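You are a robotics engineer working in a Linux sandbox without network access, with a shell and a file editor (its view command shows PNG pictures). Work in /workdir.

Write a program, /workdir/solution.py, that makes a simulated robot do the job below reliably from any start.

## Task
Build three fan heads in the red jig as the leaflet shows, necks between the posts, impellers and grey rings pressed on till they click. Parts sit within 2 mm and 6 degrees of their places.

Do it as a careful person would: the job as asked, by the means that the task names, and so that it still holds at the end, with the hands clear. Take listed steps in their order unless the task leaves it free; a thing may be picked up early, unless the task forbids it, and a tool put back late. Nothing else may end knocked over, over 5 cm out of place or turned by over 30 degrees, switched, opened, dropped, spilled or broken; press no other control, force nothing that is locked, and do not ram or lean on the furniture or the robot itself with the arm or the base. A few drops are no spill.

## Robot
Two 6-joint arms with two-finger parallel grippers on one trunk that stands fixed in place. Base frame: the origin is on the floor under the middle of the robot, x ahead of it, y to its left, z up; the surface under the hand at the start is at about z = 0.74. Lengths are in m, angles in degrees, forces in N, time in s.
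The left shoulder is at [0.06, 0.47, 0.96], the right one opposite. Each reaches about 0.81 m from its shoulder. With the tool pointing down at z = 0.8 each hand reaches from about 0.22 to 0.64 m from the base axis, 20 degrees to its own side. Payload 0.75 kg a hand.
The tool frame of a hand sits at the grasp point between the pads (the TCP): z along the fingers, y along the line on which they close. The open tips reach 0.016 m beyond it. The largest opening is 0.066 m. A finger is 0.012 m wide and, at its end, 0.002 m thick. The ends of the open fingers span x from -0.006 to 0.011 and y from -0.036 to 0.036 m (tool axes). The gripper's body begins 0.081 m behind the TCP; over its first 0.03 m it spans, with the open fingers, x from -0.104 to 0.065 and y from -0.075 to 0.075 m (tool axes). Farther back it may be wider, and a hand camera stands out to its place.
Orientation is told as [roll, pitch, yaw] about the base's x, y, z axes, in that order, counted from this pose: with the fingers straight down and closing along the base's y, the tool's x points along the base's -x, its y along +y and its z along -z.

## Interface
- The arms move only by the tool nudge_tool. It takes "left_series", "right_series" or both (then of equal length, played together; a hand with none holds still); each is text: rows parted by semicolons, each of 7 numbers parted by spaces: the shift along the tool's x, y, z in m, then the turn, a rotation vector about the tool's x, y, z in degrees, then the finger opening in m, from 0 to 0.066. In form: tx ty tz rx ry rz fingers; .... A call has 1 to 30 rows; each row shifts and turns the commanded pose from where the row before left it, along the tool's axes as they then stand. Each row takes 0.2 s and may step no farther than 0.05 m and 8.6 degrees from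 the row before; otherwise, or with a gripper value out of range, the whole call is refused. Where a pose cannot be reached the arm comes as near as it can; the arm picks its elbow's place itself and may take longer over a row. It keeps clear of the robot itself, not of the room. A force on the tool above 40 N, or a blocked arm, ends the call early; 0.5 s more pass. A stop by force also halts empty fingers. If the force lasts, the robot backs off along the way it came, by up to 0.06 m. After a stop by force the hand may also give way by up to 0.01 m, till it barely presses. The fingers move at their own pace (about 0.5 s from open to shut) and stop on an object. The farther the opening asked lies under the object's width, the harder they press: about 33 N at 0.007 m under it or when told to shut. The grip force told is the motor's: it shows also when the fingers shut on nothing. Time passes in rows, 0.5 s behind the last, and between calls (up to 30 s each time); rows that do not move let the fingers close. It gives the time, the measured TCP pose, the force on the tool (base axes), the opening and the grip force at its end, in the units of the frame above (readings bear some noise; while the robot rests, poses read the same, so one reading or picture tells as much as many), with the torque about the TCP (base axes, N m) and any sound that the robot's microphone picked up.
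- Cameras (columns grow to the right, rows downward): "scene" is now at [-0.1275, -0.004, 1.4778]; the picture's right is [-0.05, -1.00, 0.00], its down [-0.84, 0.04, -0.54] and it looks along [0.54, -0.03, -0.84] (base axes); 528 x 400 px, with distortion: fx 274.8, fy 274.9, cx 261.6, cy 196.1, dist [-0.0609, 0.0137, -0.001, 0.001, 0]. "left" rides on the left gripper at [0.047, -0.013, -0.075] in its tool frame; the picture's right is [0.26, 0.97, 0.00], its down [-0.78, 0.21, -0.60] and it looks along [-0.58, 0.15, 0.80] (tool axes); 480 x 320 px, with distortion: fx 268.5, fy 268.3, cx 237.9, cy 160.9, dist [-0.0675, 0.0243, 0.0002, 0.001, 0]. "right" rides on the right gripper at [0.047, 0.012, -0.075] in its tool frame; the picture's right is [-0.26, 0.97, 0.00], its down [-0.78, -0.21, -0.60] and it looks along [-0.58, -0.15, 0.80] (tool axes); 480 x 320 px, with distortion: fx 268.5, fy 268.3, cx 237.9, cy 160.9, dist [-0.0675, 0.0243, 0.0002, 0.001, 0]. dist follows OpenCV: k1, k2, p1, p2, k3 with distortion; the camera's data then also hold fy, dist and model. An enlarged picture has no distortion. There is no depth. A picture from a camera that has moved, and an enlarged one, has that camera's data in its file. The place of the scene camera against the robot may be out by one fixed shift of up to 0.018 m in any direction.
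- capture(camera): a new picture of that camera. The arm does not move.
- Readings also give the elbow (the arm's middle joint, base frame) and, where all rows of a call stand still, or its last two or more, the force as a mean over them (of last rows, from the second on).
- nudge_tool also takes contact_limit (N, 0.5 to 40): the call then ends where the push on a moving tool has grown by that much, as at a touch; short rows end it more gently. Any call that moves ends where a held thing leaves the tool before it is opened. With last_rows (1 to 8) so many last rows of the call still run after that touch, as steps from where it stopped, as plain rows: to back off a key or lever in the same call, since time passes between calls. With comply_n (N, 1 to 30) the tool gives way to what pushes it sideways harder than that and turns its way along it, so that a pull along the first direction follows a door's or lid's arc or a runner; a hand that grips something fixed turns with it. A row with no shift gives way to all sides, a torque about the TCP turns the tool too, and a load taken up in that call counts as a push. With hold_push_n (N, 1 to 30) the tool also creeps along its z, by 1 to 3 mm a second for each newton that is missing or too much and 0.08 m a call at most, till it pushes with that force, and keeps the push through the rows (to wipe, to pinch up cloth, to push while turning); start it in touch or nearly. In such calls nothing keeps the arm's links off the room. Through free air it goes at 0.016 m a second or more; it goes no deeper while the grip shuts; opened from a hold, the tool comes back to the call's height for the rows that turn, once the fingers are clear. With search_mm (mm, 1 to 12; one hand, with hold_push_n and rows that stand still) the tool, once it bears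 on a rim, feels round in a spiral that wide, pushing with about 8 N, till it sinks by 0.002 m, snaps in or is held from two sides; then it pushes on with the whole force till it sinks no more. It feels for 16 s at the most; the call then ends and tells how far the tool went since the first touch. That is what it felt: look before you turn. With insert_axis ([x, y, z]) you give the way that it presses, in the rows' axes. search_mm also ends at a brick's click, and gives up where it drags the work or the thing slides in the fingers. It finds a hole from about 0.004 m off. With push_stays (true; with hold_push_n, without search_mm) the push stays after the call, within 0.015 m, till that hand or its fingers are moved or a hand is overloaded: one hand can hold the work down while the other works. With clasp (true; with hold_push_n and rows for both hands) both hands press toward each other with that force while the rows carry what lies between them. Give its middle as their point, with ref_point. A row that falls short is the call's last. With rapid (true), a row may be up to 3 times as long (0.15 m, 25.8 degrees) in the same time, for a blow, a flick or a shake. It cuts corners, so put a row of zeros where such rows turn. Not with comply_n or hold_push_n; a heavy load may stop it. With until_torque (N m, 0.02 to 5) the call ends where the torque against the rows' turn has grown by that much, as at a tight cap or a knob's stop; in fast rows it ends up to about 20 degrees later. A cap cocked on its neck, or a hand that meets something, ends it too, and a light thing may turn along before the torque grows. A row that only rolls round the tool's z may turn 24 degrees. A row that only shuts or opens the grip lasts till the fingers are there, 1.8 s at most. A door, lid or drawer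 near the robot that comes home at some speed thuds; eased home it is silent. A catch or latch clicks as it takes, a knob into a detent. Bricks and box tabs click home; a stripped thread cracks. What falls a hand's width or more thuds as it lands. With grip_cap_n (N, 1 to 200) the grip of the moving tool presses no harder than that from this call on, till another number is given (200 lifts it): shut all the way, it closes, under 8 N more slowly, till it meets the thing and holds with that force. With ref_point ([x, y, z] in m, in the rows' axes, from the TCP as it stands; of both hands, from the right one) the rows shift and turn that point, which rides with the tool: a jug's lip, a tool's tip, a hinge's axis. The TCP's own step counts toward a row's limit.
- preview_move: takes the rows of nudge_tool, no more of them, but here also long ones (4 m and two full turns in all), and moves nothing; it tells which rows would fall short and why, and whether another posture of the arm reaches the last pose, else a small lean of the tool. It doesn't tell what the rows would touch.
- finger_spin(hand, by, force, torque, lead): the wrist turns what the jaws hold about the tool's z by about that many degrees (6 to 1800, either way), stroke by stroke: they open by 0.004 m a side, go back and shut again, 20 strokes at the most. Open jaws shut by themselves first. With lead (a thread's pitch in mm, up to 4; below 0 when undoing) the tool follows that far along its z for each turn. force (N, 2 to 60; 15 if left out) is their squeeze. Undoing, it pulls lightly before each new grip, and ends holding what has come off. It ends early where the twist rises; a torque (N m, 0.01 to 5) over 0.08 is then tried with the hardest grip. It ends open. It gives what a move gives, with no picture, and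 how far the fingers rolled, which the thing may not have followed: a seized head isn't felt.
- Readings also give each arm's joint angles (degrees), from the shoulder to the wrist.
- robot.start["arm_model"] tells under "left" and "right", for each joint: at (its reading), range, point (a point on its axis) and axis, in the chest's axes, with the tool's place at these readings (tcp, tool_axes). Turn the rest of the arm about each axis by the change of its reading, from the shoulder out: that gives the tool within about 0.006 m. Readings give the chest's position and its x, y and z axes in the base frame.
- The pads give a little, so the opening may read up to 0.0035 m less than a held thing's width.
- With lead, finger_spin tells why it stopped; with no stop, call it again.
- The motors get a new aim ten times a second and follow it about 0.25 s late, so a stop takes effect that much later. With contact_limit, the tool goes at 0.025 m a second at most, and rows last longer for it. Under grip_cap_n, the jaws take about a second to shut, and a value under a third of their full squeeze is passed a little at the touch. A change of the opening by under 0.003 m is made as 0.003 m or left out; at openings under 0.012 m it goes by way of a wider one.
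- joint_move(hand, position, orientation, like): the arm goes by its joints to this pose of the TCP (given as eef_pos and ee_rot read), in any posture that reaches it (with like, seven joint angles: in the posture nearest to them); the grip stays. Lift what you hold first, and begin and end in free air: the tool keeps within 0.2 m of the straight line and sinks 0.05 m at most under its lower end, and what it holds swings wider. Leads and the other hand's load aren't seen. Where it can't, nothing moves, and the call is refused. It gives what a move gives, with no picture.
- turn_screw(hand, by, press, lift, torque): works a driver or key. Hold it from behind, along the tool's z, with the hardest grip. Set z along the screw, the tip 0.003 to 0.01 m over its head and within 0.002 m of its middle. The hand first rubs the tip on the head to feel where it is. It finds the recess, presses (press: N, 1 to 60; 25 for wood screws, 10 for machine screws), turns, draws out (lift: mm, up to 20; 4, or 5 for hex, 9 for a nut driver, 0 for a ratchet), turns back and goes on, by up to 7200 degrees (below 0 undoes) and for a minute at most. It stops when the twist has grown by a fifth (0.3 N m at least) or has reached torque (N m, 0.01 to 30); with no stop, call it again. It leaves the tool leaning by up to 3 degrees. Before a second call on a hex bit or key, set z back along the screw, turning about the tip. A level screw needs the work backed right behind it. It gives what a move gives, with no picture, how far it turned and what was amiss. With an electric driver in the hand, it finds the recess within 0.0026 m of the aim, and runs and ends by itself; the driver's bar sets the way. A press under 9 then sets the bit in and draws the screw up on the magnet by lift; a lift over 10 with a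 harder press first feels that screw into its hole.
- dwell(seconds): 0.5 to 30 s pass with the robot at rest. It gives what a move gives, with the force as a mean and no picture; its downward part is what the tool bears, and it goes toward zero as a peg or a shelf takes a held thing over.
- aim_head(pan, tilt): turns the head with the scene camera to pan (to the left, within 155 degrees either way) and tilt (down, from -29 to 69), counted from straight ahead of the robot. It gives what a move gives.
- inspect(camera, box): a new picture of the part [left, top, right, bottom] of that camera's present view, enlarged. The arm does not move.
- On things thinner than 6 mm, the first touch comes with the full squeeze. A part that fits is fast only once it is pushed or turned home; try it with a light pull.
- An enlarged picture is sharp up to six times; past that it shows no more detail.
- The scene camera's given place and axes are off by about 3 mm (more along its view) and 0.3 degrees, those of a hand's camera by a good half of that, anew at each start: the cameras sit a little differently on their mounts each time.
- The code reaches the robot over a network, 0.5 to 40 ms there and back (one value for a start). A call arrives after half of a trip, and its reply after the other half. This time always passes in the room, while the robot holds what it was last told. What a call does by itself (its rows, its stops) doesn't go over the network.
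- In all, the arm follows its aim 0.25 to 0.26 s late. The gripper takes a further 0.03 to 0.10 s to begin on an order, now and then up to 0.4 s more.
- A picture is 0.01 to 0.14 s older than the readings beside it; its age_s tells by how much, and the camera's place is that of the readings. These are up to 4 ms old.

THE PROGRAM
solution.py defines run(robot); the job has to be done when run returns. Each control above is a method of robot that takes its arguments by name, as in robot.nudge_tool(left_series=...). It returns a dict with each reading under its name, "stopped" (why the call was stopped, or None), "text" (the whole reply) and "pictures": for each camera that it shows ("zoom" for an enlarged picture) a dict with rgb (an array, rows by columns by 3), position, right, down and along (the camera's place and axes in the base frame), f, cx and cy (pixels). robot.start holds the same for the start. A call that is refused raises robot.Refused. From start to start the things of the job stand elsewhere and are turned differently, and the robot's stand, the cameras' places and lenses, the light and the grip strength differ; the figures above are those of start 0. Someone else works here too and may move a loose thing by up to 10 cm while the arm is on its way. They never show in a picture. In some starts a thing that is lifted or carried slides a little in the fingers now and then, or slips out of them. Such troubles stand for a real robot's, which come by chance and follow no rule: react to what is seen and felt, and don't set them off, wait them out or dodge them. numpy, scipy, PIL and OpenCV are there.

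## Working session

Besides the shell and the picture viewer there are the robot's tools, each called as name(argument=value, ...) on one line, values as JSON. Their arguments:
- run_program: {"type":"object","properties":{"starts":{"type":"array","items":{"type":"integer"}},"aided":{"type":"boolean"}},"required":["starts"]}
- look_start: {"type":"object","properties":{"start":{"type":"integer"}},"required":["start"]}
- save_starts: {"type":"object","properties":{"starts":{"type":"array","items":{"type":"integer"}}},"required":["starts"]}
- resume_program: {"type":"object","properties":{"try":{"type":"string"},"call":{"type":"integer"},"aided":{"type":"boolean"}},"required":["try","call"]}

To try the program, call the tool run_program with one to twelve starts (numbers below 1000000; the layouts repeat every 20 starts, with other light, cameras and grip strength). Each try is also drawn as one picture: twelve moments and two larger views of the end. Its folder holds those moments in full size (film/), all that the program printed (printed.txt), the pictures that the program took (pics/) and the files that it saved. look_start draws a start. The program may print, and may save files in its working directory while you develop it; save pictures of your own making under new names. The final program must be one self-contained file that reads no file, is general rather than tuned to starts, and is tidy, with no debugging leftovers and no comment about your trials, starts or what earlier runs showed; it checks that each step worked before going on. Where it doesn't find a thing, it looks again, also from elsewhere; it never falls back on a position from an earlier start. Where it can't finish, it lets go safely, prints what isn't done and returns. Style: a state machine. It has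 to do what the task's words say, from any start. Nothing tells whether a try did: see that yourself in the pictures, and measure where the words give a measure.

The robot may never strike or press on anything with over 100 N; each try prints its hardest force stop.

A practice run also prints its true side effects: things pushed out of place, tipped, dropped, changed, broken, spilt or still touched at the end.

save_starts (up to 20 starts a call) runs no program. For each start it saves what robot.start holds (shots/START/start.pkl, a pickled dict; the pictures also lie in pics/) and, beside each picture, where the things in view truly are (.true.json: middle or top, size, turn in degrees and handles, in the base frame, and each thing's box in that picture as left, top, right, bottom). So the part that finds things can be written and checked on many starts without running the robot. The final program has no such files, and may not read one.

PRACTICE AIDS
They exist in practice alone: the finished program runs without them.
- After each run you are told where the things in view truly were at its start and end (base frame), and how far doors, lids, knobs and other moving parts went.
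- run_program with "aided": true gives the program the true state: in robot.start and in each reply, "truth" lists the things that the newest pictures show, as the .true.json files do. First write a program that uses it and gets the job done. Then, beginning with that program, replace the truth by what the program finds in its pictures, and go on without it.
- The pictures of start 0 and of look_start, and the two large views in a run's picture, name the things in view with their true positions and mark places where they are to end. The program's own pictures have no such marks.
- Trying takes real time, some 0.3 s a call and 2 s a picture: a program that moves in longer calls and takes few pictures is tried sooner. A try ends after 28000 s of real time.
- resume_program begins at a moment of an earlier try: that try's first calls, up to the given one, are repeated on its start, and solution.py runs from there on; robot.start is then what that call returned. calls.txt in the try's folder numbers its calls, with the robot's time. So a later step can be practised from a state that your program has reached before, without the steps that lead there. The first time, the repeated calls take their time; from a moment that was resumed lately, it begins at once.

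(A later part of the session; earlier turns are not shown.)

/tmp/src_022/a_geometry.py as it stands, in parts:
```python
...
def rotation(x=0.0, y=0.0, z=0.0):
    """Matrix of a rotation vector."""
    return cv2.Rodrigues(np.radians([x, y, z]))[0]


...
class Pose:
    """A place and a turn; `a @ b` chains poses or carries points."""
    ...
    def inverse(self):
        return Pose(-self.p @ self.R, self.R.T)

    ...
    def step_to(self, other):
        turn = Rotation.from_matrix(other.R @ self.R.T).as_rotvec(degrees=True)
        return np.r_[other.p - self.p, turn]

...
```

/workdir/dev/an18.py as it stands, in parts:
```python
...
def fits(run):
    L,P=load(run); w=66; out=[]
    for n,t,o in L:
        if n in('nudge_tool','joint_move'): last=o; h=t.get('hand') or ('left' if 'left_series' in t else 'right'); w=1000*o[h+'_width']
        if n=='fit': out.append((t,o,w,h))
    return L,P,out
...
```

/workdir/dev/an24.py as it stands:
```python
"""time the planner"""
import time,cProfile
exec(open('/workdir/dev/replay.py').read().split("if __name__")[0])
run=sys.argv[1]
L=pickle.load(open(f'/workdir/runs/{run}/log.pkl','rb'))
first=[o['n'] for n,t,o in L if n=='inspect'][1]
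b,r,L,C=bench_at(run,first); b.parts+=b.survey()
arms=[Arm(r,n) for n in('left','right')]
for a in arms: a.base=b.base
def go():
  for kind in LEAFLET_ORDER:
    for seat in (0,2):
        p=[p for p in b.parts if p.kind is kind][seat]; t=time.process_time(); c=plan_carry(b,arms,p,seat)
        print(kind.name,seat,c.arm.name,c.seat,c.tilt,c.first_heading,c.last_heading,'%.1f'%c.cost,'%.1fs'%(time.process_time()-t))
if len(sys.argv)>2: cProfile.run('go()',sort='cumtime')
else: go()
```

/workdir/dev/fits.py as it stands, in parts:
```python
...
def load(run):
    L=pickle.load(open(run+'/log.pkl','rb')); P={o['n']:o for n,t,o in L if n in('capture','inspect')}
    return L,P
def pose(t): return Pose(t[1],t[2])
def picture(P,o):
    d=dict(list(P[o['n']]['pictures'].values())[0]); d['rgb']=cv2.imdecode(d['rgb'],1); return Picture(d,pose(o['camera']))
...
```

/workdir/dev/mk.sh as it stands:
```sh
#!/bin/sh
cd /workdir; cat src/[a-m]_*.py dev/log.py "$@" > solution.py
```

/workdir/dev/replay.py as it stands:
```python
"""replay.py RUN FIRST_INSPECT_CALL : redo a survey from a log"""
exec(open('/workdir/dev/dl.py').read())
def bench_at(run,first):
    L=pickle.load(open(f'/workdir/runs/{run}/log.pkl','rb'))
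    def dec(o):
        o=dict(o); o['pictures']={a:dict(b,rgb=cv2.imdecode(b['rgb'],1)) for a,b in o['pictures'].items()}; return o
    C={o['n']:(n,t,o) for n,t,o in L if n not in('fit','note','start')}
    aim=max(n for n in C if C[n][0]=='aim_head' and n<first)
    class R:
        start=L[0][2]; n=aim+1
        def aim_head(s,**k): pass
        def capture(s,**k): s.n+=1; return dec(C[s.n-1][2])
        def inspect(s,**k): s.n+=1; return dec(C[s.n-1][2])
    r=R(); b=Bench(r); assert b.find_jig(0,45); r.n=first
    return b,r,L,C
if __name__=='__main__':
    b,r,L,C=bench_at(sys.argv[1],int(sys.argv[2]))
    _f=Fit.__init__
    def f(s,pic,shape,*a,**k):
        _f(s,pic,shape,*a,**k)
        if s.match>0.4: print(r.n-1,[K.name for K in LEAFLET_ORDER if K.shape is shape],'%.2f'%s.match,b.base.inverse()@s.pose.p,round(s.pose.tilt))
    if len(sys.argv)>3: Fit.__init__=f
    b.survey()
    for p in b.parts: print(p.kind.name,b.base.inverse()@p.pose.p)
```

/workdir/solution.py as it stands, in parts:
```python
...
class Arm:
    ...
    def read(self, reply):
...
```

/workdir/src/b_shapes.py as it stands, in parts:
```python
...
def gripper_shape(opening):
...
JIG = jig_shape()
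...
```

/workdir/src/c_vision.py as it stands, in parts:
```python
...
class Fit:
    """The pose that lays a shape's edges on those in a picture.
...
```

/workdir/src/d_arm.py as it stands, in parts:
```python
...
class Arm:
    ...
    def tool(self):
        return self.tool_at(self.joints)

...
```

```bash
cd /workdir; sh dev/mk.sh dev/x5.py; python3 -c "
import ast;ast.parse(open('solution.py').read())"; OMP_NUM_THREADS=1 python3 dev/an24.py 021_start49 | head -12
```

```text
rear grille 0 left 0 30 4 -4 4.0 1.6s
rear grille 2 left None 30 -12 -48 10.2 1.8s
motor 0 right None 26 8 44 9.7 1.9s
motor 2 right 2 21 -20 4 5.4 1.6s
impeller 0 right None 26 16 76 7.9 1.9s
impeller 2 right 2 26 -4 16 3.1 1.6s
barrel 0 left 0 30 -8 -8 2.3 1.5s
barrel 2 left None 30 -120 -120 9.7 2.0s
circuit board carrier 0 right 0 33 24 56 5.7 1.4s
circuit board carrier 2 right 2 30 28 48 1.5 1.3s
grey ring 0 left 0 30 -52 -60 2.7 1.1s
grey ring 2 left None 30 -28 -68 9.5 1.6s
```

run_program(starts=[50,53,54,55,56,57])

```text
start 50: the program ran to its end; ended at 954 s after 716 calls; force stops 0; side effects: none; picture: runs/024_start50/film.png
truly, at the start (base frame, m): rear grille middle [0.57, 0.21, 0.752], turned -84.0 degrees; small motor middle [0.472, -0.244, 0.758], turned 33.0 degrees; head barrel middle [0.482, 0.218, 0.762], turned -101.0 degrees; circuit board carrier middle [0.627, -0.247, 0.752], turned 166.0 degrees; rear grille middle [0.58, 0.303, 0.752], turned -62.0 degrees; small motor middle [0.469, -0.334, 0.758], turned 42.0 degrees; head barrel middle [0.489, 0.307, 0.762], turned -96.0 degrees; circuit board carrier middle [0.625, -0.337, 0.752], turned -15.0 degrees; rear grille middle [0.585, 0.391, 0.752], turned 107.0 degrees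; small motor middle [0.467, -0.426, 0.758], turned -66.0 degrees; head barrel middle [0.494, 0.395, 0.762], turned -90.0 degrees; circuit board carrier middle [0.62, -0.425, 0.752], turned -68.0 degrees; black impeller middle [0.54, -0.248, 0.752], turned 93.0 degrees; grey front ring middle [0.657, 0.208, 0.75], turned -124.0 degrees; black impeller middle [0.542, -0.337, 0.752], turned 162.0 degrees; grey front ring middle [0.662, 0.294, 0.75], turned -100.0 degrees
truly, at the end (base frame, m): rear grille middle [0.543, 0.085, 0.758], turned -75.0 degrees; head barrel middle [0.533, 0.085, 0.78], turned -90.0 degrees; circuit board carrier middle [0.544, 0.086, 0.801], turned -122.0 degrees; rear grille middle [0.543, -0.01, 0.758], turned -55.0 degrees; head barrel middle [0.533, -0.01, 0.78], turned -89.0 degrees; circuit board carrier middle [0.544, -0.01, 0.801], turned 7.0 degrees; rear grille middle [0.544, -0.105, 0.758], turned 5.0 degrees; head barrel middle [0.533, -0.105, 0.78], turned -91.0 degrees; circuit board carrier middle [0.544, -0.105, 0.801], turned -30.0 degrees; grey front ring middle [0.544, 0.085, 0.804], turned -141.0 degrees; grey front ring middle [0.543, -0.01, 0.804], turned -127.0 degrees; grey front ring middle [0.544, -0.105, 0.804], turned 76.0 degrees; motor tray middle [0.549, -0.336, 0.745], turned -91.0 degrees; cable box middle [0.398, 0.772, 0.75], turned -82.0 degrees; housing tray middle [0.569, 0.301, 0.745], turned -94.0 degrees
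All three fan heads are built.
real 972 cpu 105 calls 716

start 53: the program ran to its end; ended at 1224 s after 971 calls; force stops 0; side effects: none; picture: runs/024_start53/film.png
truly, at the start (base frame, m): rear grille middle [0.58, 0.264, 0.752], turned -57.0 degrees; small motor middle [0.389, -0.237, 0.758], turned 36.0 degrees; head barrel middle [0.498, 0.232, 0.762], turned -74.0 degrees; circuit board carrier middle [0.544, -0.23, 0.752], turned 170.0 degrees; rear grille middle [0.546, 0.352, 0.752], turned -35.0 degrees; small motor middle [0.392, -0.327, 0.758], turned 45.0 degrees; head barrel middle [0.464, 0.314, 0.762], turned -69.0 degrees; circuit board carrier middle [0.548, -0.32, 0.752], turned -11.0 degrees; rear grille middle [0.511, 0.432, 0.752], turned 134.0 degrees; small motor middle [0.397, -0.419, 0.758], turned -62.0 degrees; head barrel middle [0.428, 0.395, 0.762], turned -63.0 degrees; circuit board carrier middle [0.549, -0.408, 0.752], turned -64.0 degrees; black impeller middle [0.457, -0.237, 0.752], turned 97.0 degrees; grey front ring middle [0.659, 0.302, 0.75], turned -97.0 degrees; black impeller middle [0.466, -0.325, 0.752], turned 166.0 degrees; grey front ring middle [0.624, 0.381, 0.75], turned -73.0 degrees
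truly, at the end (base frame, m): rear grille middle [0.543, 0.085, 0.758], turned -73.0 degrees; head barrel middle [0.532, 0.085, 0.78], turned -89.0 degrees; circuit board carrier middle [0.543, 0.086, 0.801], turned -142.0 degrees; rear grille middle [0.543, -0.01, 0.758], turned -66.0 degrees; head barrel middle [0.533, -0.011, 0.78], turned -91.0 degrees; circuit board carrier middle [0.544, -0.011, 0.801], turned 8.0 degrees; rear grille middle [0.543, -0.105, 0.758], turned 105.0 degrees; head barrel middle [0.533, -0.105, 0.78], turned -90.0 degrees; circuit board carrier middle [0.544, -0.105, 0.801], turned -44.0 degrees; grey front ring middle [0.543, 0.086, 0.804], turned -126.0 degrees; grey front ring middle [0.544, -0.011, 0.804], turned -99.0 degrees; grey front ring middle [0.544, -0.105, 0.804], turned 86.0 degrees; motor tray middle [0.472, -0.324, 0.745], turned -87.0 degrees; housing tray middle [0.538, 0.345, 0.745], turned -67.0 degrees; cable box middle [0.398, 0.772, 0.75], turned -82.0 degrees
motor, head 1: [207] it does not look home
motor, head 3: [308] the arm does not settle
motor, head 3: [325] it sticks
motor, head 3: [343] it sticks
motor, head 3: [367] it sticks; it is put back
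circuit board carrier, head 2: [778] it does not look home
All three fan heads are built.
real 1234 cpu 129 calls 971

start 54: the program ran to its end; ended at 430 s after 177 calls; force stops 0; side effects: none; picture: runs/024_start54/film.png
truly, at the start (base frame, m): rear grille middle [0.471, 0.204, 0.752], turned -82.0 degrees; small motor middle [0.424, -0.348, 0.758], turned 50.0 degrees; head barrel middle [0.383, 0.211, 0.762], turned -99.0 degrees; circuit board carrier middle [0.573, -0.303, 0.752], turned -176.0 degrees; rear grille middle [0.478, 0.298, 0.752], turned -60.0 degrees; small motor middle [0.449, -0.434, 0.758], turned 60.0 degrees; head barrel middle [0.387, 0.3, 0.762], turned -94.0 degrees; circuit board carrier middle [0.598, -0.389, 0.752], turned 3.0 degrees; rear grille middle [0.481, 0.386, 0.752], turned 108.0 degrees; small motor middle [0.475, -0.522, 0.758], turned -48.0 degrees; head barrel middle [0.389, 0.388, 0.762], turned -88.0 degrees; circuit board carrier middle [0.621, -0.474, 0.752], turned -50.0 degrees; black impeller middle [0.49, -0.331, 0.752], turned 111.0 degrees; grey front ring middle [0.558, 0.205, 0.75], turned -123.0 degrees; black impeller middle [0.52, -0.414, 0.752], turned 180.0 degrees; grey front ring middle [0.561, 0.292, 0.75], turned -98.0 degrees
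truly, at the end (base frame, m): rear grille middle [0.471, 0.204, 0.752], turned -82.0 degrees; small motor middle [0.424, -0.348, 0.758], turned 50.0 degrees; head barrel middle [0.383, 0.211, 0.762], turned -99.0 degrees; circuit board carrier middle [0.573, -0.303, 0.752], turned -176.0 degrees; rear grille middle [0.478, 0.298, 0.752], turned -60.0 degrees; small motor middle [0.449, -0.434, 0.758], turned 60.0 degrees; head barrel middle [0.387, 0.3, 0.762], turned -94.0 degrees; circuit board carrier middle [0.598, -0.389, 0.752], turned 3.0 degrees; rear grille middle [0.481, 0.386, 0.752], turned 108.0 degrees; small motor middle [0.475, -0.522, 0.758], turned -48.0 degrees; head barrel middle [0.389, 0.388, 0.762], turned -88.0 degrees; circuit board carrier middle [0.621, -0.474, 0.752], turned -50.0 degrees; black impeller middle [0.49, -0.331, 0.752], turned 111.0 degrees; grey front ring middle [0.558, 0.205, 0.75], turned -123.0 degrees; black impeller middle [0.52, -0.414, 0.752], turned 180.0 degrees; grey front ring middle [0.561, 0.292, 0.75], turned -98.0 degrees
[35] the right hand does not see the jig well
[70] the right hand does not see the jig well
[106] the right hand does not see the jig well
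[141] the right hand does not see the jig well
[177] the right hand does not see the jig well
Not done: rear grille of head 1, rear grille of head 2, rear grille of head 3, motor of head 1, motor of head 2, motor of head 3, impeller of head 1, impeller of head 2, impeller of head 3, barrel of head 1, barrel of head 2, barrel of head 3, circuit board carrier of head 1, circuit board carrier of head 2, circuit board carrier of head 3, grey ring of head 1, grey ring of head 2, grey ring of head 3
real 280 cpu 16 calls 177

start 55: the program ran to its end; ended at 1038 s after 766 calls; force stops 0; side effects: none; picture: runs/024_start55/film.png
truly, at the start (base frame, m): rear grille middle [0.473, 0.231, 0.752], turned -85.0 degrees; small motor middle [0.467, -0.296, 0.758], turned 50.0 degrees; head barrel middle [0.385, 0.241, 0.762], turned -102.0 degrees; circuit board carrier middle [0.616, -0.253, 0.752], turned -177.0 degrees; rear grille middle [0.484, 0.325, 0.752], turned -62.0 degrees; head barrel middle [0.393, 0.33, 0.762], turned -97.0 degrees; circuit board carrier middle [0.64, -0.34, 0.752], turned 2.0 degrees; rear grille middle [0.49, 0.412, 0.752], turned 106.0 degrees; small motor middle [0.516, -0.471, 0.758], turned -49.0 degrees; head barrel middle [0.399, 0.418, 0.762], turned -90.0 degrees; circuit board carrier middle [0.662, -0.425, 0.752], turned -51.0 degrees; black impeller middle [0.533, -0.28, 0.752], turned 111.0 degrees; grey front ring middle [0.56, 0.228, 0.75], turned -125.0 degrees; black impeller middle [0.561, -0.364, 0.752], turned 179.0 degrees; grey front ring middle [0.567, 0.314, 0.75], turned -100.0 degrees; black impeller middle [0.582, -0.45, 0.752], turned 171.0 degrees
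truly, at the end (base frame, m): head barrel middle [0.532, 0.084, 0.78], turned -92.0 degrees; circuit board carrier middle [0.543, 0.084, 0.801], turned -111.0 degrees; head barrel middle [0.533, -0.011, 0.78], turned -91.0 degrees; circuit board carrier middle [0.544, -0.011, 0.801], turned 34.0 degrees; rear grille middle [0.542, -0.105, 0.758], turned -4.0 degrees; head barrel middle [0.531, -0.105, 0.78], turned -90.0 degrees; circuit board carrier middle [0.542, -0.105, 0.801], turned -21.0 degrees; grey front ring middle [0.543, 0.084, 0.804], turned -151.0 degrees; grey front ring middle [0.544, -0.011, 0.804], turned -128.0 degrees; grey front ring middle [0.542, -0.105, 0.804], turned 68.0 degrees; housing tray middle [0.474, 0.323, 0.745], turned -95.0 degrees; motor tray middle [0.568, -0.361, 0.745], turned -74.0 degrees; cable box middle [0.398, 0.772, 0.75], turned -82.0 degrees
motor, head 3: [230] it is not where it was
grey ring, head 3: [749] it sticks
All three fan heads are built.
real 1034 cpu 116 calls 766

start 56: the program ran to its end; ended at 1593 s after 948 calls; force stops 0; side effects: none; picture: runs/024_start56/film.png
truly, at the start (base frame, m): rear grille middle [0.57, 0.172, 0.752], turned -57.0 degrees; small motor middle [0.467, -0.349, 0.758], turned 39.0 degrees; head barrel middle [0.488, 0.14, 0.762], turned -73.0 degrees; circuit board carrier middle [0.621, -0.334, 0.752], turned 173.0 degrees; rear grille middle [0.536, 0.26, 0.752], turned -34.0 degrees; small motor middle [0.474, -0.438, 0.758], turned 48.0 degrees; head barrel middle [0.453, 0.222, 0.762], turned -68.0 degrees; circuit board carrier middle [0.629, -0.423, 0.752], turned -8.0 degrees; rear grille middle [0.5, 0.34, 0.752], turned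 134.0 degrees; small motor middle [0.483, -0.53, 0.758], turned -59.0 degrees; head barrel middle [0.417, 0.302, 0.762], turned -62.0 degrees; circuit board carrier middle [0.635, -0.512, 0.752], turned -62.0 degrees; black impeller middle [0.535, -0.345, 0.752], turned 100.0 degrees; grey front ring middle [0.648, 0.211, 0.75], turned -97.0 degrees; black impeller middle [0.548, -0.433, 0.752], turned 169.0 degrees; grey front ring middle [0.613, 0.29, 0.75], turned -72.0 degrees
truly, at the end (base frame, m): rear grille middle [0.593, 0.035, 0.758], turned -90.0 degrees; small motor middle [0.59, 0.041, 0.77], turned 49.0 degrees; head barrel middle [0.582, -0.06, 0.78], turned -90.0 degrees; circuit board carrier middle [0.593, -0.06, 0.801], turned -168.0 degrees; small motor middle [0.332, 0.002, 0.749], turned 22.0 degrees; head barrel middle [0.453, 0.222, 0.762], turned -68.0 degrees; circuit board carrier middle [0.629, -0.423, 0.752], turned -8.0 degrees; rear grille middle [0.593, -0.155, 0.758], turned 22.0 degrees; head barrel middle [0.417, 0.302, 0.762], turned -62.0 degrees; circuit board carrier middle [0.635, -0.512, 0.752], turned -62.0 degrees; grey front ring middle [0.593, -0.06, 0.804], turned -151.0 degrees; black impeller middle [0.548, -0.433, 0.752], turned 169.0 degrees; grey front ring middle [0.613, 0.29, 0.75], turned -72.0 degrees; black impeller middle [0.552, -0.521, 0.752], turned 161.0 degrees; grey front ring middle [0.579, 0.373, 0.75], turned -173.0 degrees; motor tray middle [0.554, -0.431, 0.745], turned -84.0 degrees
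motor, head 1: [226] it sticks
motor, head 1: [242] it sticks
motor, head 1: [265] it sticks
motor, head 1: [284] a move was cut short: a pose was out of reach
motor, head 1: [298] it is not where it should be
motor, head 1: [494] it sticks
motor, head 1: [509] the arm does not settle
motor, head 1: [524] the arm does not settle
motor, head 1: [539] the arm does not settle; it is put back
motor, head 1: [552] it is not where it was
motor, head 3: [712] none is found within reach
motor, head 3: [727] none is found within reach
motor, head 3: [740] none is found within reach
motor, head 3: [753] none is found within reach
motor, head 3: [766] none is found within reach
Not done: motor of head 1, motor of head 3, impeller of head 1, impeller of head 3, barrel of head 1, barrel of head 3, circuit board carrier of head 1, circuit board carrier of head 3, grey ring of head 1, grey ring of head 3
real 1515 cpu 306 calls 948

start 57: the program ran to its end; ended at 885 s after 718 calls; force stops 0; side effects: none; picture: runs/024_start57/film.png
truly, at the start (base frame, m): rear grille middle [0.449, 0.207, 0.752], turned -84.0 degrees; small motor middle [0.423, -0.321, 0.758], turned 25.0 degrees; head barrel middle [0.361, 0.216, 0.762], turned -101.0 degrees; circuit board carrier middle [0.576, -0.344, 0.752], turned 159.0 degrees; rear grille middle [0.458, 0.301, 0.752], turned -61.0 degrees; small motor middle [0.408, -0.409, 0.758], turned 34.0 degrees; head barrel middle [0.367, 0.305, 0.762], turned -95.0 degrees; circuit board carrier middle [0.562, -0.432, 0.752], turned -22.0 degrees; rear grille middle [0.463, 0.389, 0.752], turned 107.0 degrees; small motor middle [0.395, -0.5, 0.758], turned -73.0 degrees; head barrel middle [0.372, 0.393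, 0.762], turned -89.0 degrees; circuit board carrier middle [0.547, -0.519, 0.752], turned -76.0 degrees; black impeller middle [0.49, -0.333, 0.752], turned 86.0 degrees; grey front ring middle [0.536, 0.206, 0.75], turned -124.0 degrees; black impeller middle [0.481, -0.422, 0.752], turned 154.0 degrees; grey front ring middle [0.541, 0.292, 0.75], turned -99.0 degrees
truly, at the end (base frame, m): rear grille middle [0.493, 0.034, 0.758], turned -71.0 degrees; head barrel middle [0.483, 0.034, 0.78], turned -91.0 degrees; circuit board carrier middle [0.494, 0.034, 0.801], turned -173.0 degrees; rear grille middle [0.493, -0.061, 0.758], turned -82.0 degrees; head barrel middle [0.482, -0.061, 0.78], turned -90.0 degrees; circuit board carrier middle [0.493, -0.061, 0.801], turned 5.0 degrees; rear grille middle [0.494, -0.155, 0.758], turned 117.0 degrees; head barrel middle [0.483, -0.156, 0.78], turned -90.0 degrees; circuit board carrier middle [0.494, -0.156, 0.801], turned -28.0 degrees; grey front ring middle [0.494, 0.034, 0.804], turned -167.0 degrees; grey front ring middle [0.493, -0.061, 0.804], turned -133.0 degrees; grey front ring middle [0.494, -0.156, 0.804], turned 100.0 degrees; motor tray middle [0.488, -0.422, 0.745], turned -98.0 degrees; housing tray middle [0.448, 0.299, 0.745], turned -94.0 degrees; cable box middle [0.348, 0.722, 0.75], turned -82.0 degrees; spare cell box middle [0.439, 0.718, 0.752], turned -96.0 degrees
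rear grille, head 2: [94] the arm does not settle
rear grille, head 2: [102] a move was cut short: a pose was out of reach
All three fan heads are built.
real 933 cpu 104 calls 718
```

```bash
cd /workdir; awk '$1<=36' runs/024_start54/log.txt | cut -c1-130; python3 dev/fits.py runs/024_start54 22,24,26,28,30,32 3 1.3
```

```text
   0     0 BEGIN
   5     8 CALIBRATE
   7    12       fit jig 0.99/306 [-17.9  -5.9 -10.3   3.4  -2.6  -4.4]
   7    12       fit fingers 0.71/110 [-2.1  0.6 -1.5 -0.1  0.   0.2]
   9    16       fit jig 0.99/358 [ 1.9  0.4 -0.2 -0.2  0.1 -0. ]
   9    16       fit fingers 0.63/110 [-1.8  0.1 -1.9 -0.1  0.   0.2]
  11    19       fit jig 0.99/233 [-2.5  0.5 -0.7  0.1  0.2 -0.3]
  11    19       fit fingers 0.92/110 [-2.2 -0.  -3.7  0.  -0.  -0.1]
  13    23       fit jig 1.00/257 [-0.2 -0.7 -0.1  0.1 -0.1  0.1]
  13    23       fit fingers 0.97/110 [-1.3 -1.3 -4.   0.  -0.  -0. ]
  16    36       fit jig 1.00/154 [-0.   0.9  0.   0.2 -0.  -0.1]
  16    36       fit fingers 0.74/110 [-0.8  2.  -1.5 -0.   0.1  0.2]
  18    39       fit jig 0.96/201 [-0.6  1.5  0.3 -0.  -0.3 -0.1]
  18    39       fit fingers 1.00/110 [-1.8  1.3 -3.2 -0.  -0.  -0.1]
  22    53       fit jig 0.19/334 [-1.7 -6.   4.6  0.9  3.2 -2.2]
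  22    53       fit fingers 1.00/110 [ 1.5  0.7 -0.9 -0.  -0.   0.1]
  24    56       fit jig 0.13/354 [ 14.8 -22.4  -1.7   4.2   0.7   1.7]
  24    56       fit fingers 0.82/110 [ 1.7  0.4 -0.6 -0.1 -0.   0.2]
  26    60       fit jig 0.27/282 [10.7 -9.9  5.8  3.2 13.4  0. ]
  26    60       fit fingers 0.98/110 [ 1.1  0.9 -1.3  0.  -0.   0.1]
  28    64       fit jig 0.20/259 [  8.1 -16.9  -9.7   3.4  -2.6  -0.1]
  28    64       fit fingers 0.97/110 [ 1.6  0.  -1.   0.   0.   0.1]
  31    76       fit jig 0.99/186 [ 6.1 -8.7  8.   4.4  5.1 -8.2]
  31    76       fit fingers 1.00/110 [ 0.4  1.6 -0.9 -0.  -0.   0.1]
  33    79       fit jig 0.99/205 [-0.2 -0.5 -0.4  0.2  0.2 -0. ]
  33    79       fit fingers 0.95/110 [ 0.4  1.4 -0.8  0.  -0.   0.1]
  35    90 ### SETBACK the right hand does not see the jig well
  35    90 BEGIN
```

View /tmp/a.png

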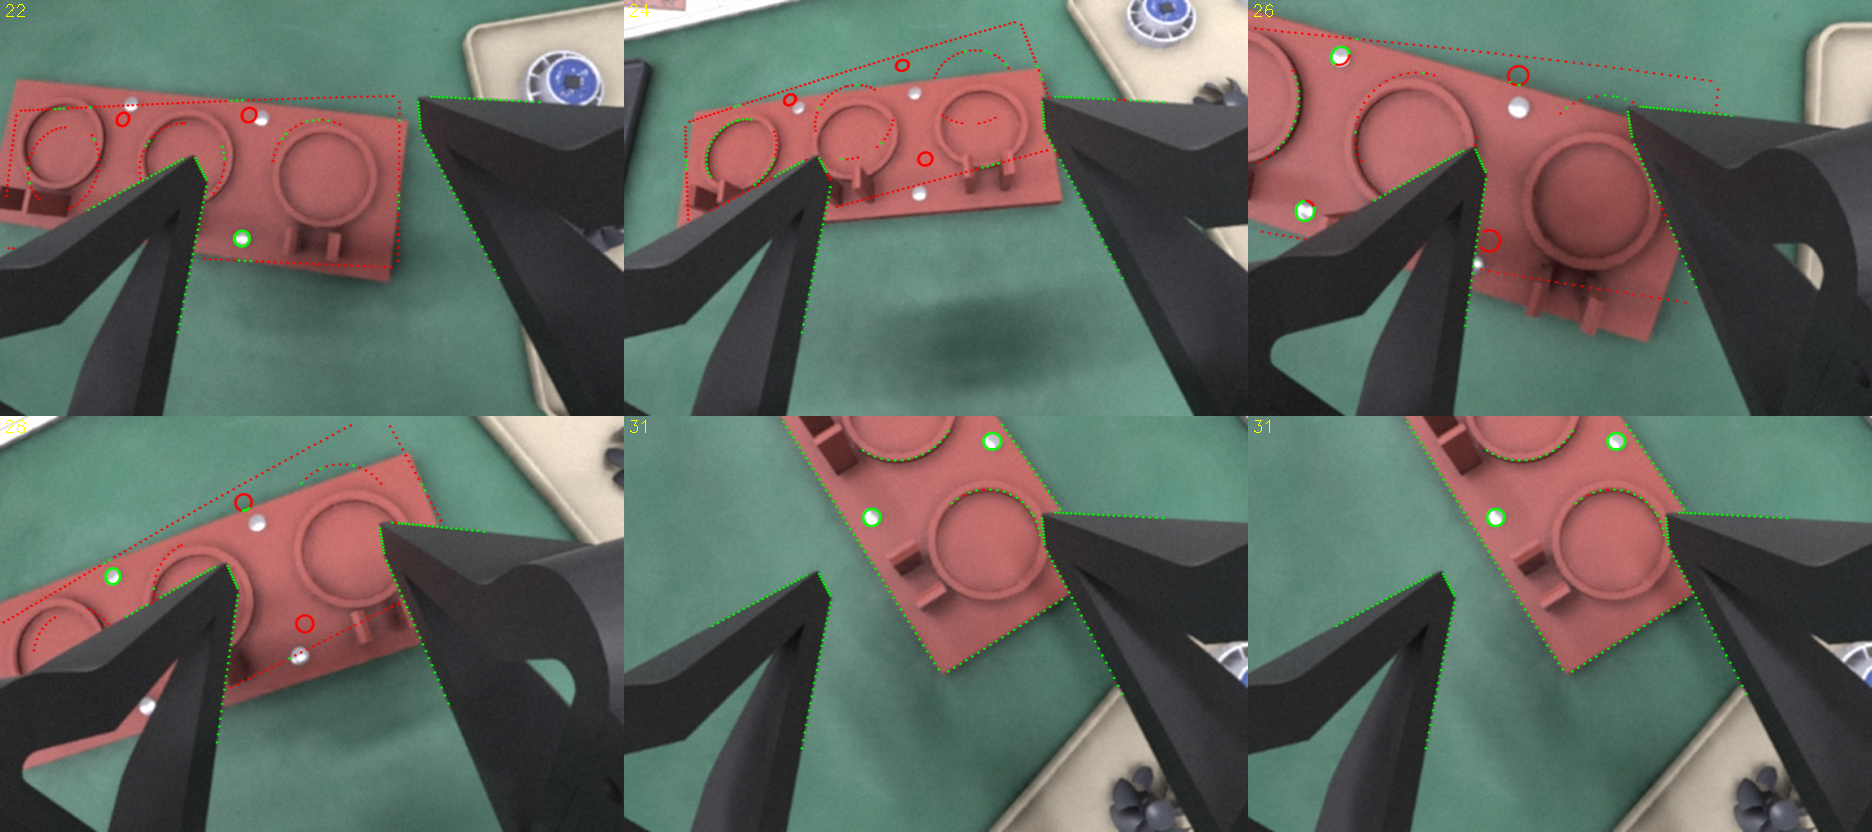

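```bash
cd /workdir; cat > dev/an25.py <<'E'
"""first jig sightings again, with turned starts"""
exec(open('/workdir/dev/fits.py').read().split("if __name__")[0])
for run in sys.argv[1:]:
    L,P=load(run); out=[]
    F=[o for n,t,o in L if n=='fit' and t=='jig' and list(o['doubt'])[:3]==[25,25,15] and o['a'][0]==40 and o['n']<36]
    for o in F:
        pic=picture(P,o); tool=pose(o['others'][0][1]); grip=(gripper_shape(66),tool); mid=Pose(tool.p*(1,1,0))
        starts=[mid@Pose(R=rotation(z=y))@mid.inverse() for y in range(-15,16,3)]
        f=Fit(pic,JIG,Pose(),[25,25,15,6,6,6],[grip],40,starts,8)
        s=pic.camera.step_to(f.pose.inverse()@pic.camera); t=tool.step_to(f.pose.inverse()@tool)
        print(run[-7:],o['n'],'%.2f -> %.2f'%(o['match'],f.match),t.round(0))
E
OMP_NUM_THREADS=1 python3 dev/an25.py runs/024* runs/021* runs/020*; grep -v "fit jig" runs/024_start56/log.txt | awk '$1>=196 && $1<=300' | cut -c1-150
```

```text
start50 7 0.99 -> 0.99 [ 1. -5. -1. -0.  0.  2.]
start50 22 1.00 -> 1.00 [  0. -12.   0.  -3.   0.   2.]
start53 7 0.99 -> 0.99 [10. -8. -1. -3. -0.  3.]
start53 23 0.98 -> 0.98 [ 7. -0.  2. -0. -1.  3.]
start54 7 0.99 -> 0.99 [14. 13.  3. -3.  3.  4.]
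start54 22 0.19 -> 0.99 [ 4. 18.  4. -6. -4.  9.]
start54 24 0.13 -> 0.99 [ 3. 22.  7. -6. -3.  8.]
start54 26 0.27 -> 0.87 [ 5. 15.  4. -5. -4.  9.]
start54 28 0.20 -> 0.96 [ 8. 18.  7. -5. -2.  8.]
start54 31 0.99 -> 0.99 [ 2. 10. -3. -4. -5.  8.]
start55 7 0.98 -> 0.98 [ 4. -3.  3. -0. -2. -4.]
start55 23 0.99 -> 0.99 [ 1. 11.  1.  6.  1. -4.]
start56 7 1.00 -> 1.00 [ 9.  6. -0. -4.  2.  4.]
start56 23 0.99 -> 1.00 [10.  6.  0. -3. -1.  4.]
start57 7 1.00 -> 1.00 [15.  6.  1.  0.  0.  1.]
start57 22 1.00 -> 1.00 [13. -7. -2.  5.  3. -7.]
start43 7 1.00 -> 1.00 [ 10. -11.   1.   0.  -1.  -0.]
start43 23 1.00 -> 1.00 [ 8. -0.  2. -1. -2.  1.]
start45 7 1.00 -> 1.00 [14. -6.  1.  1.  0. -1.]
start45 23 1.00 -> 1.00 [ 11. -12.   2.  -2.  -1.   1.]
start46 7 1.00 -> 1.00 [ 9. 13. -1. -0.  1.  1.]
start46 23 1.00 -> 1.00 [ 7. 11.  1. -2. -1.  3.]
start47 7 0.99 -> 0.99 [-14.  11.  -1.  -1.   2.   4.]
start47 23 1.00 -> 1.00 [-29.  13.   5.   0.  -2.   3.]
start48 7 0.98 -> 0.98 [-7.  1. -2. -1.  2.  1.]
start48 23 0.99 -> 0.99 [-11.  -3.   6.  -3.  -2.   3.]
start49 7 1.00 -> 1.00 [ 5. 10. -1.  4. -1. -1.]
start49 23 1.00 -> 1.00 [ 0.  9.  1. -1. -0. -0.]
start41 7 1.00 -> 1.00 [-15.  -2.   1.   3.  -1.  -3.]
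start41 23 0.99 -> 0.99 [-17.   0.   3.  -1.   0.   3.]
start42 7 1.00 -> 1.00 [-14.  -3.   2.  -2.  -1.  -2.]
start42 23 0.97 -> 0.97 [-2.  3. -4.  3.  2. -3.]
start43 7 0.99 -> 0.99 [ 10. -11.   1.   0.  -1.  -0.]
start43 23 1.00 -> 1.00 [ 8. -0.  2. -1. -2.  1.]
start44 7 1.00 -> 1.00 [16. 18. -1. -2.  2.  5.]
start44 23 0.99 -> 0.99 [10.  5.  2. -0.  0. -0.]
 199   326 APPROACH left motor [-258.3   59.8   -9.7] seat 0 t30 h-68/-52 c5
 202   338       fit motor 0.73/64 [-0.1 -3.   0.2 -0.   0.   0.5]
 202   338 GRASP
 204   339       fit motor 0.70/64 [ 0.1 -0.2  0.2 -0.   0.  -0. ]
 207   341 LIFT w 16.299999999999997 e [-0.7  0.3 -0.2 -0.3 -0.1 -0.1]
 209   342       fit motor 0.60/52 [ 0.3  0.2 -0.1 -0.2  0.5  0. ]
 209   342     watch True slide [ 0.3  0.2 -0.1 -0.2  0.5  0. ]
 209   342 TRANSPORT
 210   347 ALIGN
 211   347       fit motor 0.60/52 [-0.3  0.5  0.  -0.7 -0.5 -0. ]
 211   347     watch True slide [-0.3  0.5  0.  -0.7 -0.5 -0. ] at [-3.9  2.8 20.3 -0.4  0.1  0.1] f [-16.2  11.9   2.9]
 217   351       fit motor 0.77/52 [-0.5  0.   0.1 -0.3 -0.6  0. ]
 217   351     watch True slide [-0.5  0.   0.1 -0.3 -0.6  0. ] at [-0.6  0.9 11.7 -0.3 -0.4  0. ] f [-8.2  5.8 -2. ]
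 219   353 LOWER [-0.4 -0.6 -4.2  0.3  0.2 -0.4]
 220   354     push 2 f [-10.2  10.1   6.1]
 221   354       fit motor 0.83/52 [-0.2  0.1  0.  -0.5 -0.3 -0. ]
 221   354     watch True slide [-0.2  0.1  0.  -0.5 -0.3 -0. ] at [-0.6  1.1  5.8 -0.5 -0.3  0.4] f [-10.2  10.1   6.1]
 222   355     push 2 f [-12.7  11.7   9.8]
 223   355       fit motor 0.79/52 [ 0.2 -0.2 -0.   0.1  0.1 -0. ]
 223   355     watch True slide [ 0.2 -0.2 -0.   0.1  0.1 -0. ] at [ 2.5 -1.5  6.6 -0.8 -0.9  0.5] f [-12.7  11.7   9.8]
 224   356     push 6 f [ 2.9 -2.1 11.4]
 225   356       fit motor 0.75/53 [ 0.1 -0.   0.  -0.1 -0.2 -0. ]
 225   356     watch True slide [ 0.1 -0.   0.  -0.1 -0.2 -0. ] at [ 2.6 -1.6  6.5 -0.7 -0.9  0.5] f [ 2.9 -2.1 11.4]
 226   357 ### SETBACK it sticks
 226   357 ALIGN
 227   357       fit motor 0.75/52 [ 0.  -0.  -0.  -0.1 -0.1 -0. ]
 227   357     watch True slide [ 0.  -0.  -0.  -0.1 -0.1 -0. ] at [ 2.6 -1.  13.2 -0.5 -0.8  0.6] f [ 3.3 -1.9 -5.1]
 231   359       fit motor 0.79/52 [ 0.  -0.1 -0.  -0.   0.   0. ]
 231   359     watch True slide [ 0.  -0.1 -0.  -0.   0.   0. ] at [ 0.5 -0.4 12.1  0.   0.   0.4] f [-9.2  6.7 -1. ]
 231   359 LOWER [-0.5  0.4 -3.1 -0.  -0.  -0.4]
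 232   360     push 2 f [ 8.5 -6.1  6.2]
 233   360       fit motor 0.85/53 [-0.  -0.  -0.  -0.2 -0.1  0. ]
 233   360     watch True slide [-0.  -0.  -0.  -0.2 -0.1  0. ] at [-1.3  0.5  5.4 -0.1  0.1  0.3] f [ 8.5 -6.1  6.2]
 234   362     push 2 f [-15.9  12.1   9. ]
 235   362       fit motor 0.60/53 [-0.1  0.1  0.2 -0.2 -0.   0. ]
 235   362       fit motor 0.69/52 [-1.6 -0.8  1.3 -3.   4.6  0.6]
 235   362       fit motor 0.70/53 [-1.6 -0.9  1.3 -3.4  4.8  0.6]
 235   362     watch True slide [-0.1  0.1  0.2 -0.2 -0.   0. ] at [ 0.3 -0.1  5.7 -0.5 -0.4  0.2] f [-15.9  12.1   9. ]
 236   363     push 4 f [ 5.3 -2.2 12.2]
 237   363       fit motor 0.62/53 [-0.   0.   0.2  0.   0.   0. ]
 237   363     watch True slide [-0.   0.   0.2  0.   0.   0. ] at [ 0.5  0.   5.8 -0.4 -0.5  0.3] f [ 5.3 -2.2 12.2]
 238   364     push 6 f [ 5.6 -2.4 14.7]
 239   364       fit motor 0.64/53 [-0.2  0.2  0.1 -0.3 -0.2  0. ]
 239   364     watch True slide [-0.2  0.2  0.1 -0.3 -0.2  0. ] at [ 0.3  0.2  5.  -0.9 -0.7  0.4] f [ 5.6 -2.4 14.7]
 240   365     push 8 f [ 6.3 -2.9 14.5]
 241   365       fit motor 0.76/54 [-0.2  0.1  0.2 -0.2 -0.2 -0. ]
 241   365     watch True slide [-0.2  0.1  0.2 -0.2 -0.2 -0. ] at [-0.5  1.   3.9 -0.9 -0.8  0.6] f [ 6.3 -2.9 14.5]
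 242   366 ### SETBACK it sticks
 242   366 ALIGN
 243   366       fit motor 0.74/53 [ 0.2 -0.2  0.1  0.3  0.1  0. ]
 243   366     watch True slide [ 0.2 -0.2  0.1  0.3  0.1  0. ] at [ 0.7 -0.6 15.2 -0.7 -0.8  0.4] f [ 0.6  0.  -5.4]
 250   371       fit motor 0.72/53 [ 0.1 -0.   0.1 -0.1 -0.1 -0. ]
 250   371     watch True slide [ 0.1 -0.   0.1 -0.1 -0.1 -0. ] at [ 1.3 -2.  12.8 -0.3 -0.3  0.1] f [ 6.6 -5.3 -2.6]
 256   376 LOWER [-0.5  1.4 -5.5  0.1  0.2  0.3]
 257   376     push 2 f [-4.   3.1  7.4]
 258   376       fit motor 0.70/54 [ 0.  -0.1  0.1 -0.  -0.1 -0. ]
 258   376     watch True slide [ 0.  -0.1  0.1 -0.  -0.1 -0. ] at [-1.   0.2  6.   0.2  0.2 -0.3] f [-4.   3.1  7.4]
 259   378     push 2 f [ 6.6 -6.4  6.8]
 260   378       fit motor 0.83/54 [-0.  -0.   0.1 -0.1 -0.1  0. ]
 260   378     watch True slide [-0.  -0.   0.1 -0.1 -0.1  0. ] at [ 1.3 -1.3  5.8 -0.5 -0.6 -0.1] f [ 6.6 -6.4  6.8]
 261   378     push 6 f [-0.2 -0.2  9.6]
 262   378       fit motor 0.83/53 [ 0.  -0.   0.1 -0.1 -0.  -0. ]
 262   378     watch True slide [ 0.  -0.   0.1 -0.1 -0.  -0. ] at [ 1.2 -1.3  5.7 -0.8 -0.7  0.2] f [-0.2 -0.2  9.6]
 263   380     push 8 f [-10.2   7.1  13.3]
 264   380       fit motor 0.85/54 [-0.1  0.   0.  -0.2 -0.3  0. ]
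 264   380     watch True slide [-0.1  0.   0.  -0.2 -0.3  0. ] at [ 0.7 -0.7  5.2 -0.8 -1.   0.2] f [-10.2   7.1  13.3]
 265   381 ### SETBACK it sticks
 265   381 ALIGN
 266   381       fit motor 0.74/54 [ 0.  -0.   0.1 -0.2 -0.1 -0. ]
 266   381     watch True slide [ 0.  -0.   0.1 -0.2 -0.1 -0. ] at [ 1.  -0.6 17.3 -1.1 -1.3  0.1] f [ 6.1 -5.9 -5.7]
 272   385       fit motor 0.79/53 [ 0.1 -0.1  0.  -0.1 -0.1 -0. ]
 272   385     watch True slide [ 0.1 -0.1  0.  -0.1 -0.1 -0. ] at [ 1.   0.1 11.9 -0.8 -0.7  1.2] f [-17.   14.2   2.3]
 275   387 LOWER [-0.1  0.1 -3.1  0.5  0.5 -0.6]
 276   388     push 2 f [-10.3   8.6   4.1]
 277   388       fit motor 0.81/54 [-0.1  0.1  0.1 -0.4 -0.4 -0. ]
 277   388     watch True slide [-0.1  0.1  0.1 -0.4 -0.4 -0. ] at [-0.4  1.3  4.5 -0.4 -0.8  0.6] f [-10.3   8.6   4.1]
 278   389     push 2 f [ 9.4 -6.5  7.8]
 279   389       fit motor 0.77/53 [ 0.1 -0.   0.1 -0.1 -0.1 -0. ]
 279   389     watch True slide [ 0.1 -0.   0.1 -0.1 -0.1 -0. ] at [ 1.1 -0.   5.  -1.1 -1.4  1.3] f [ 9.4 -6.5  7.8]
 280   390     push 4 f [-13.4  11.2   7.4]
 281   390       fit motor 0.74/53 [ 0.1 -0.   0.  -0.1 -0.2 -0. ]
 281   390     watch True slide [ 0.1 -0.   0.  -0.1 -0.2 -0. ] at [ 1.1 -0.2  5.  -1.3 -1.7  1.3] f [-13.4  11.2   7.4]
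 282   391     push 6 f [-6.3  6.9  9.5]
 283   391       fit motor 0.79/53 [ 0.   0.   0.1 -0.  -0.1 -0. ]
 283   391     watch True slide [ 0.   0.   0.1 -0.  -0.1 -0. ] at [ 1.1 -0.2  5.  -1.3 -1.8  1.9] f [-6.3  6.9  9.5]
 284   392   !! nudge_tool None ['left hand out of reach, approached as far as the arm can: row 1 (row 1: joint 2 at its end (1 is at the shoulder); s
 284   392 ### SETBACK a move was cut short: a pose was out of reach
 284   392 RECOVER
 290   399 GAUGE
 298   422       fit motor 0.35/62 [-1.   3.   1.7 -1.1 -0.   0.4]
 298   422       fit motor 0.42/62 [-0.2  0.9  1.5 -7.5 -2.5  0.7]
 298   422       fit motor 0.38/60 [ 6.2 -8.9  3.5  5.7  7.4 -0.2]
 298   422       fit motor 0.48/60 [-1.5  3.7  4.  -1.  -0.2 -0.5]
 298   422       fit motor 0.45/64 [-0.2  1.   3.3 -8.  -3.9 -1.9]
 298   422       fit motor 0.48/94 [ 5.1 10.8  0.6 -9.2 23.3 -0.7]
 298   422       fit motor 0.36/64 [-2.3 -1.1 -0.1 -0.  -0.9 -0.1]
 298   422       fit motor 0.40/65 [-3.7 -3.3 -2.1 -6.2  2.4  0. ]
 298   422       fit motor 0.38/82 [-12.1  -6.4   1.4  17.7  -8.4   0.5]
 298   422       fit motor 0.32/62 [ 0.5 -0.4  0.5 -0.6  0.3  0.1]
 298   422       fit motor 0.45/60 [-0.2  0.3  1.4 -0.2 -0.2 -0.2]
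 298   422       fit motor 0.33/64 [ 1.6 -2.1 -0.8  0.   1.  -0.2]
 298   422       fit motor 0.42/62 [ 0.4 -0.3  0.3  0.2  0.7  0. ]
 298   422       fit motor 0.47/60 [-0.  -0.   0.2 -0.  -0.  -0. ]
 298   422       fit motor 0.34/64 [ 0.3 -0.4 -0.8  0.2  0.8 -0. ]
 298   422       fit motor 0.34/62 [ 0.3 -0.1  0.  -0.   0.   0. ]
 298   422       fit motor 0.47/60 [-0.1  0.1  0.1 -0.  -0.  -0. ]
 298   422       fit motor 0.25/64 [ 0.7 -0.7  0.   0.   0.1 -0. ]
 298   422     triangulate 3 [-0.  97.7 11.5] tilt 3 proof 0.29
 298   422 ### SETBACK it is not where it should be
 298   422    POSE gauge motor [ 1.6 94.3  8. ] tilt 2 yaw 64 False 0 False
 298   422 SURVEY
```

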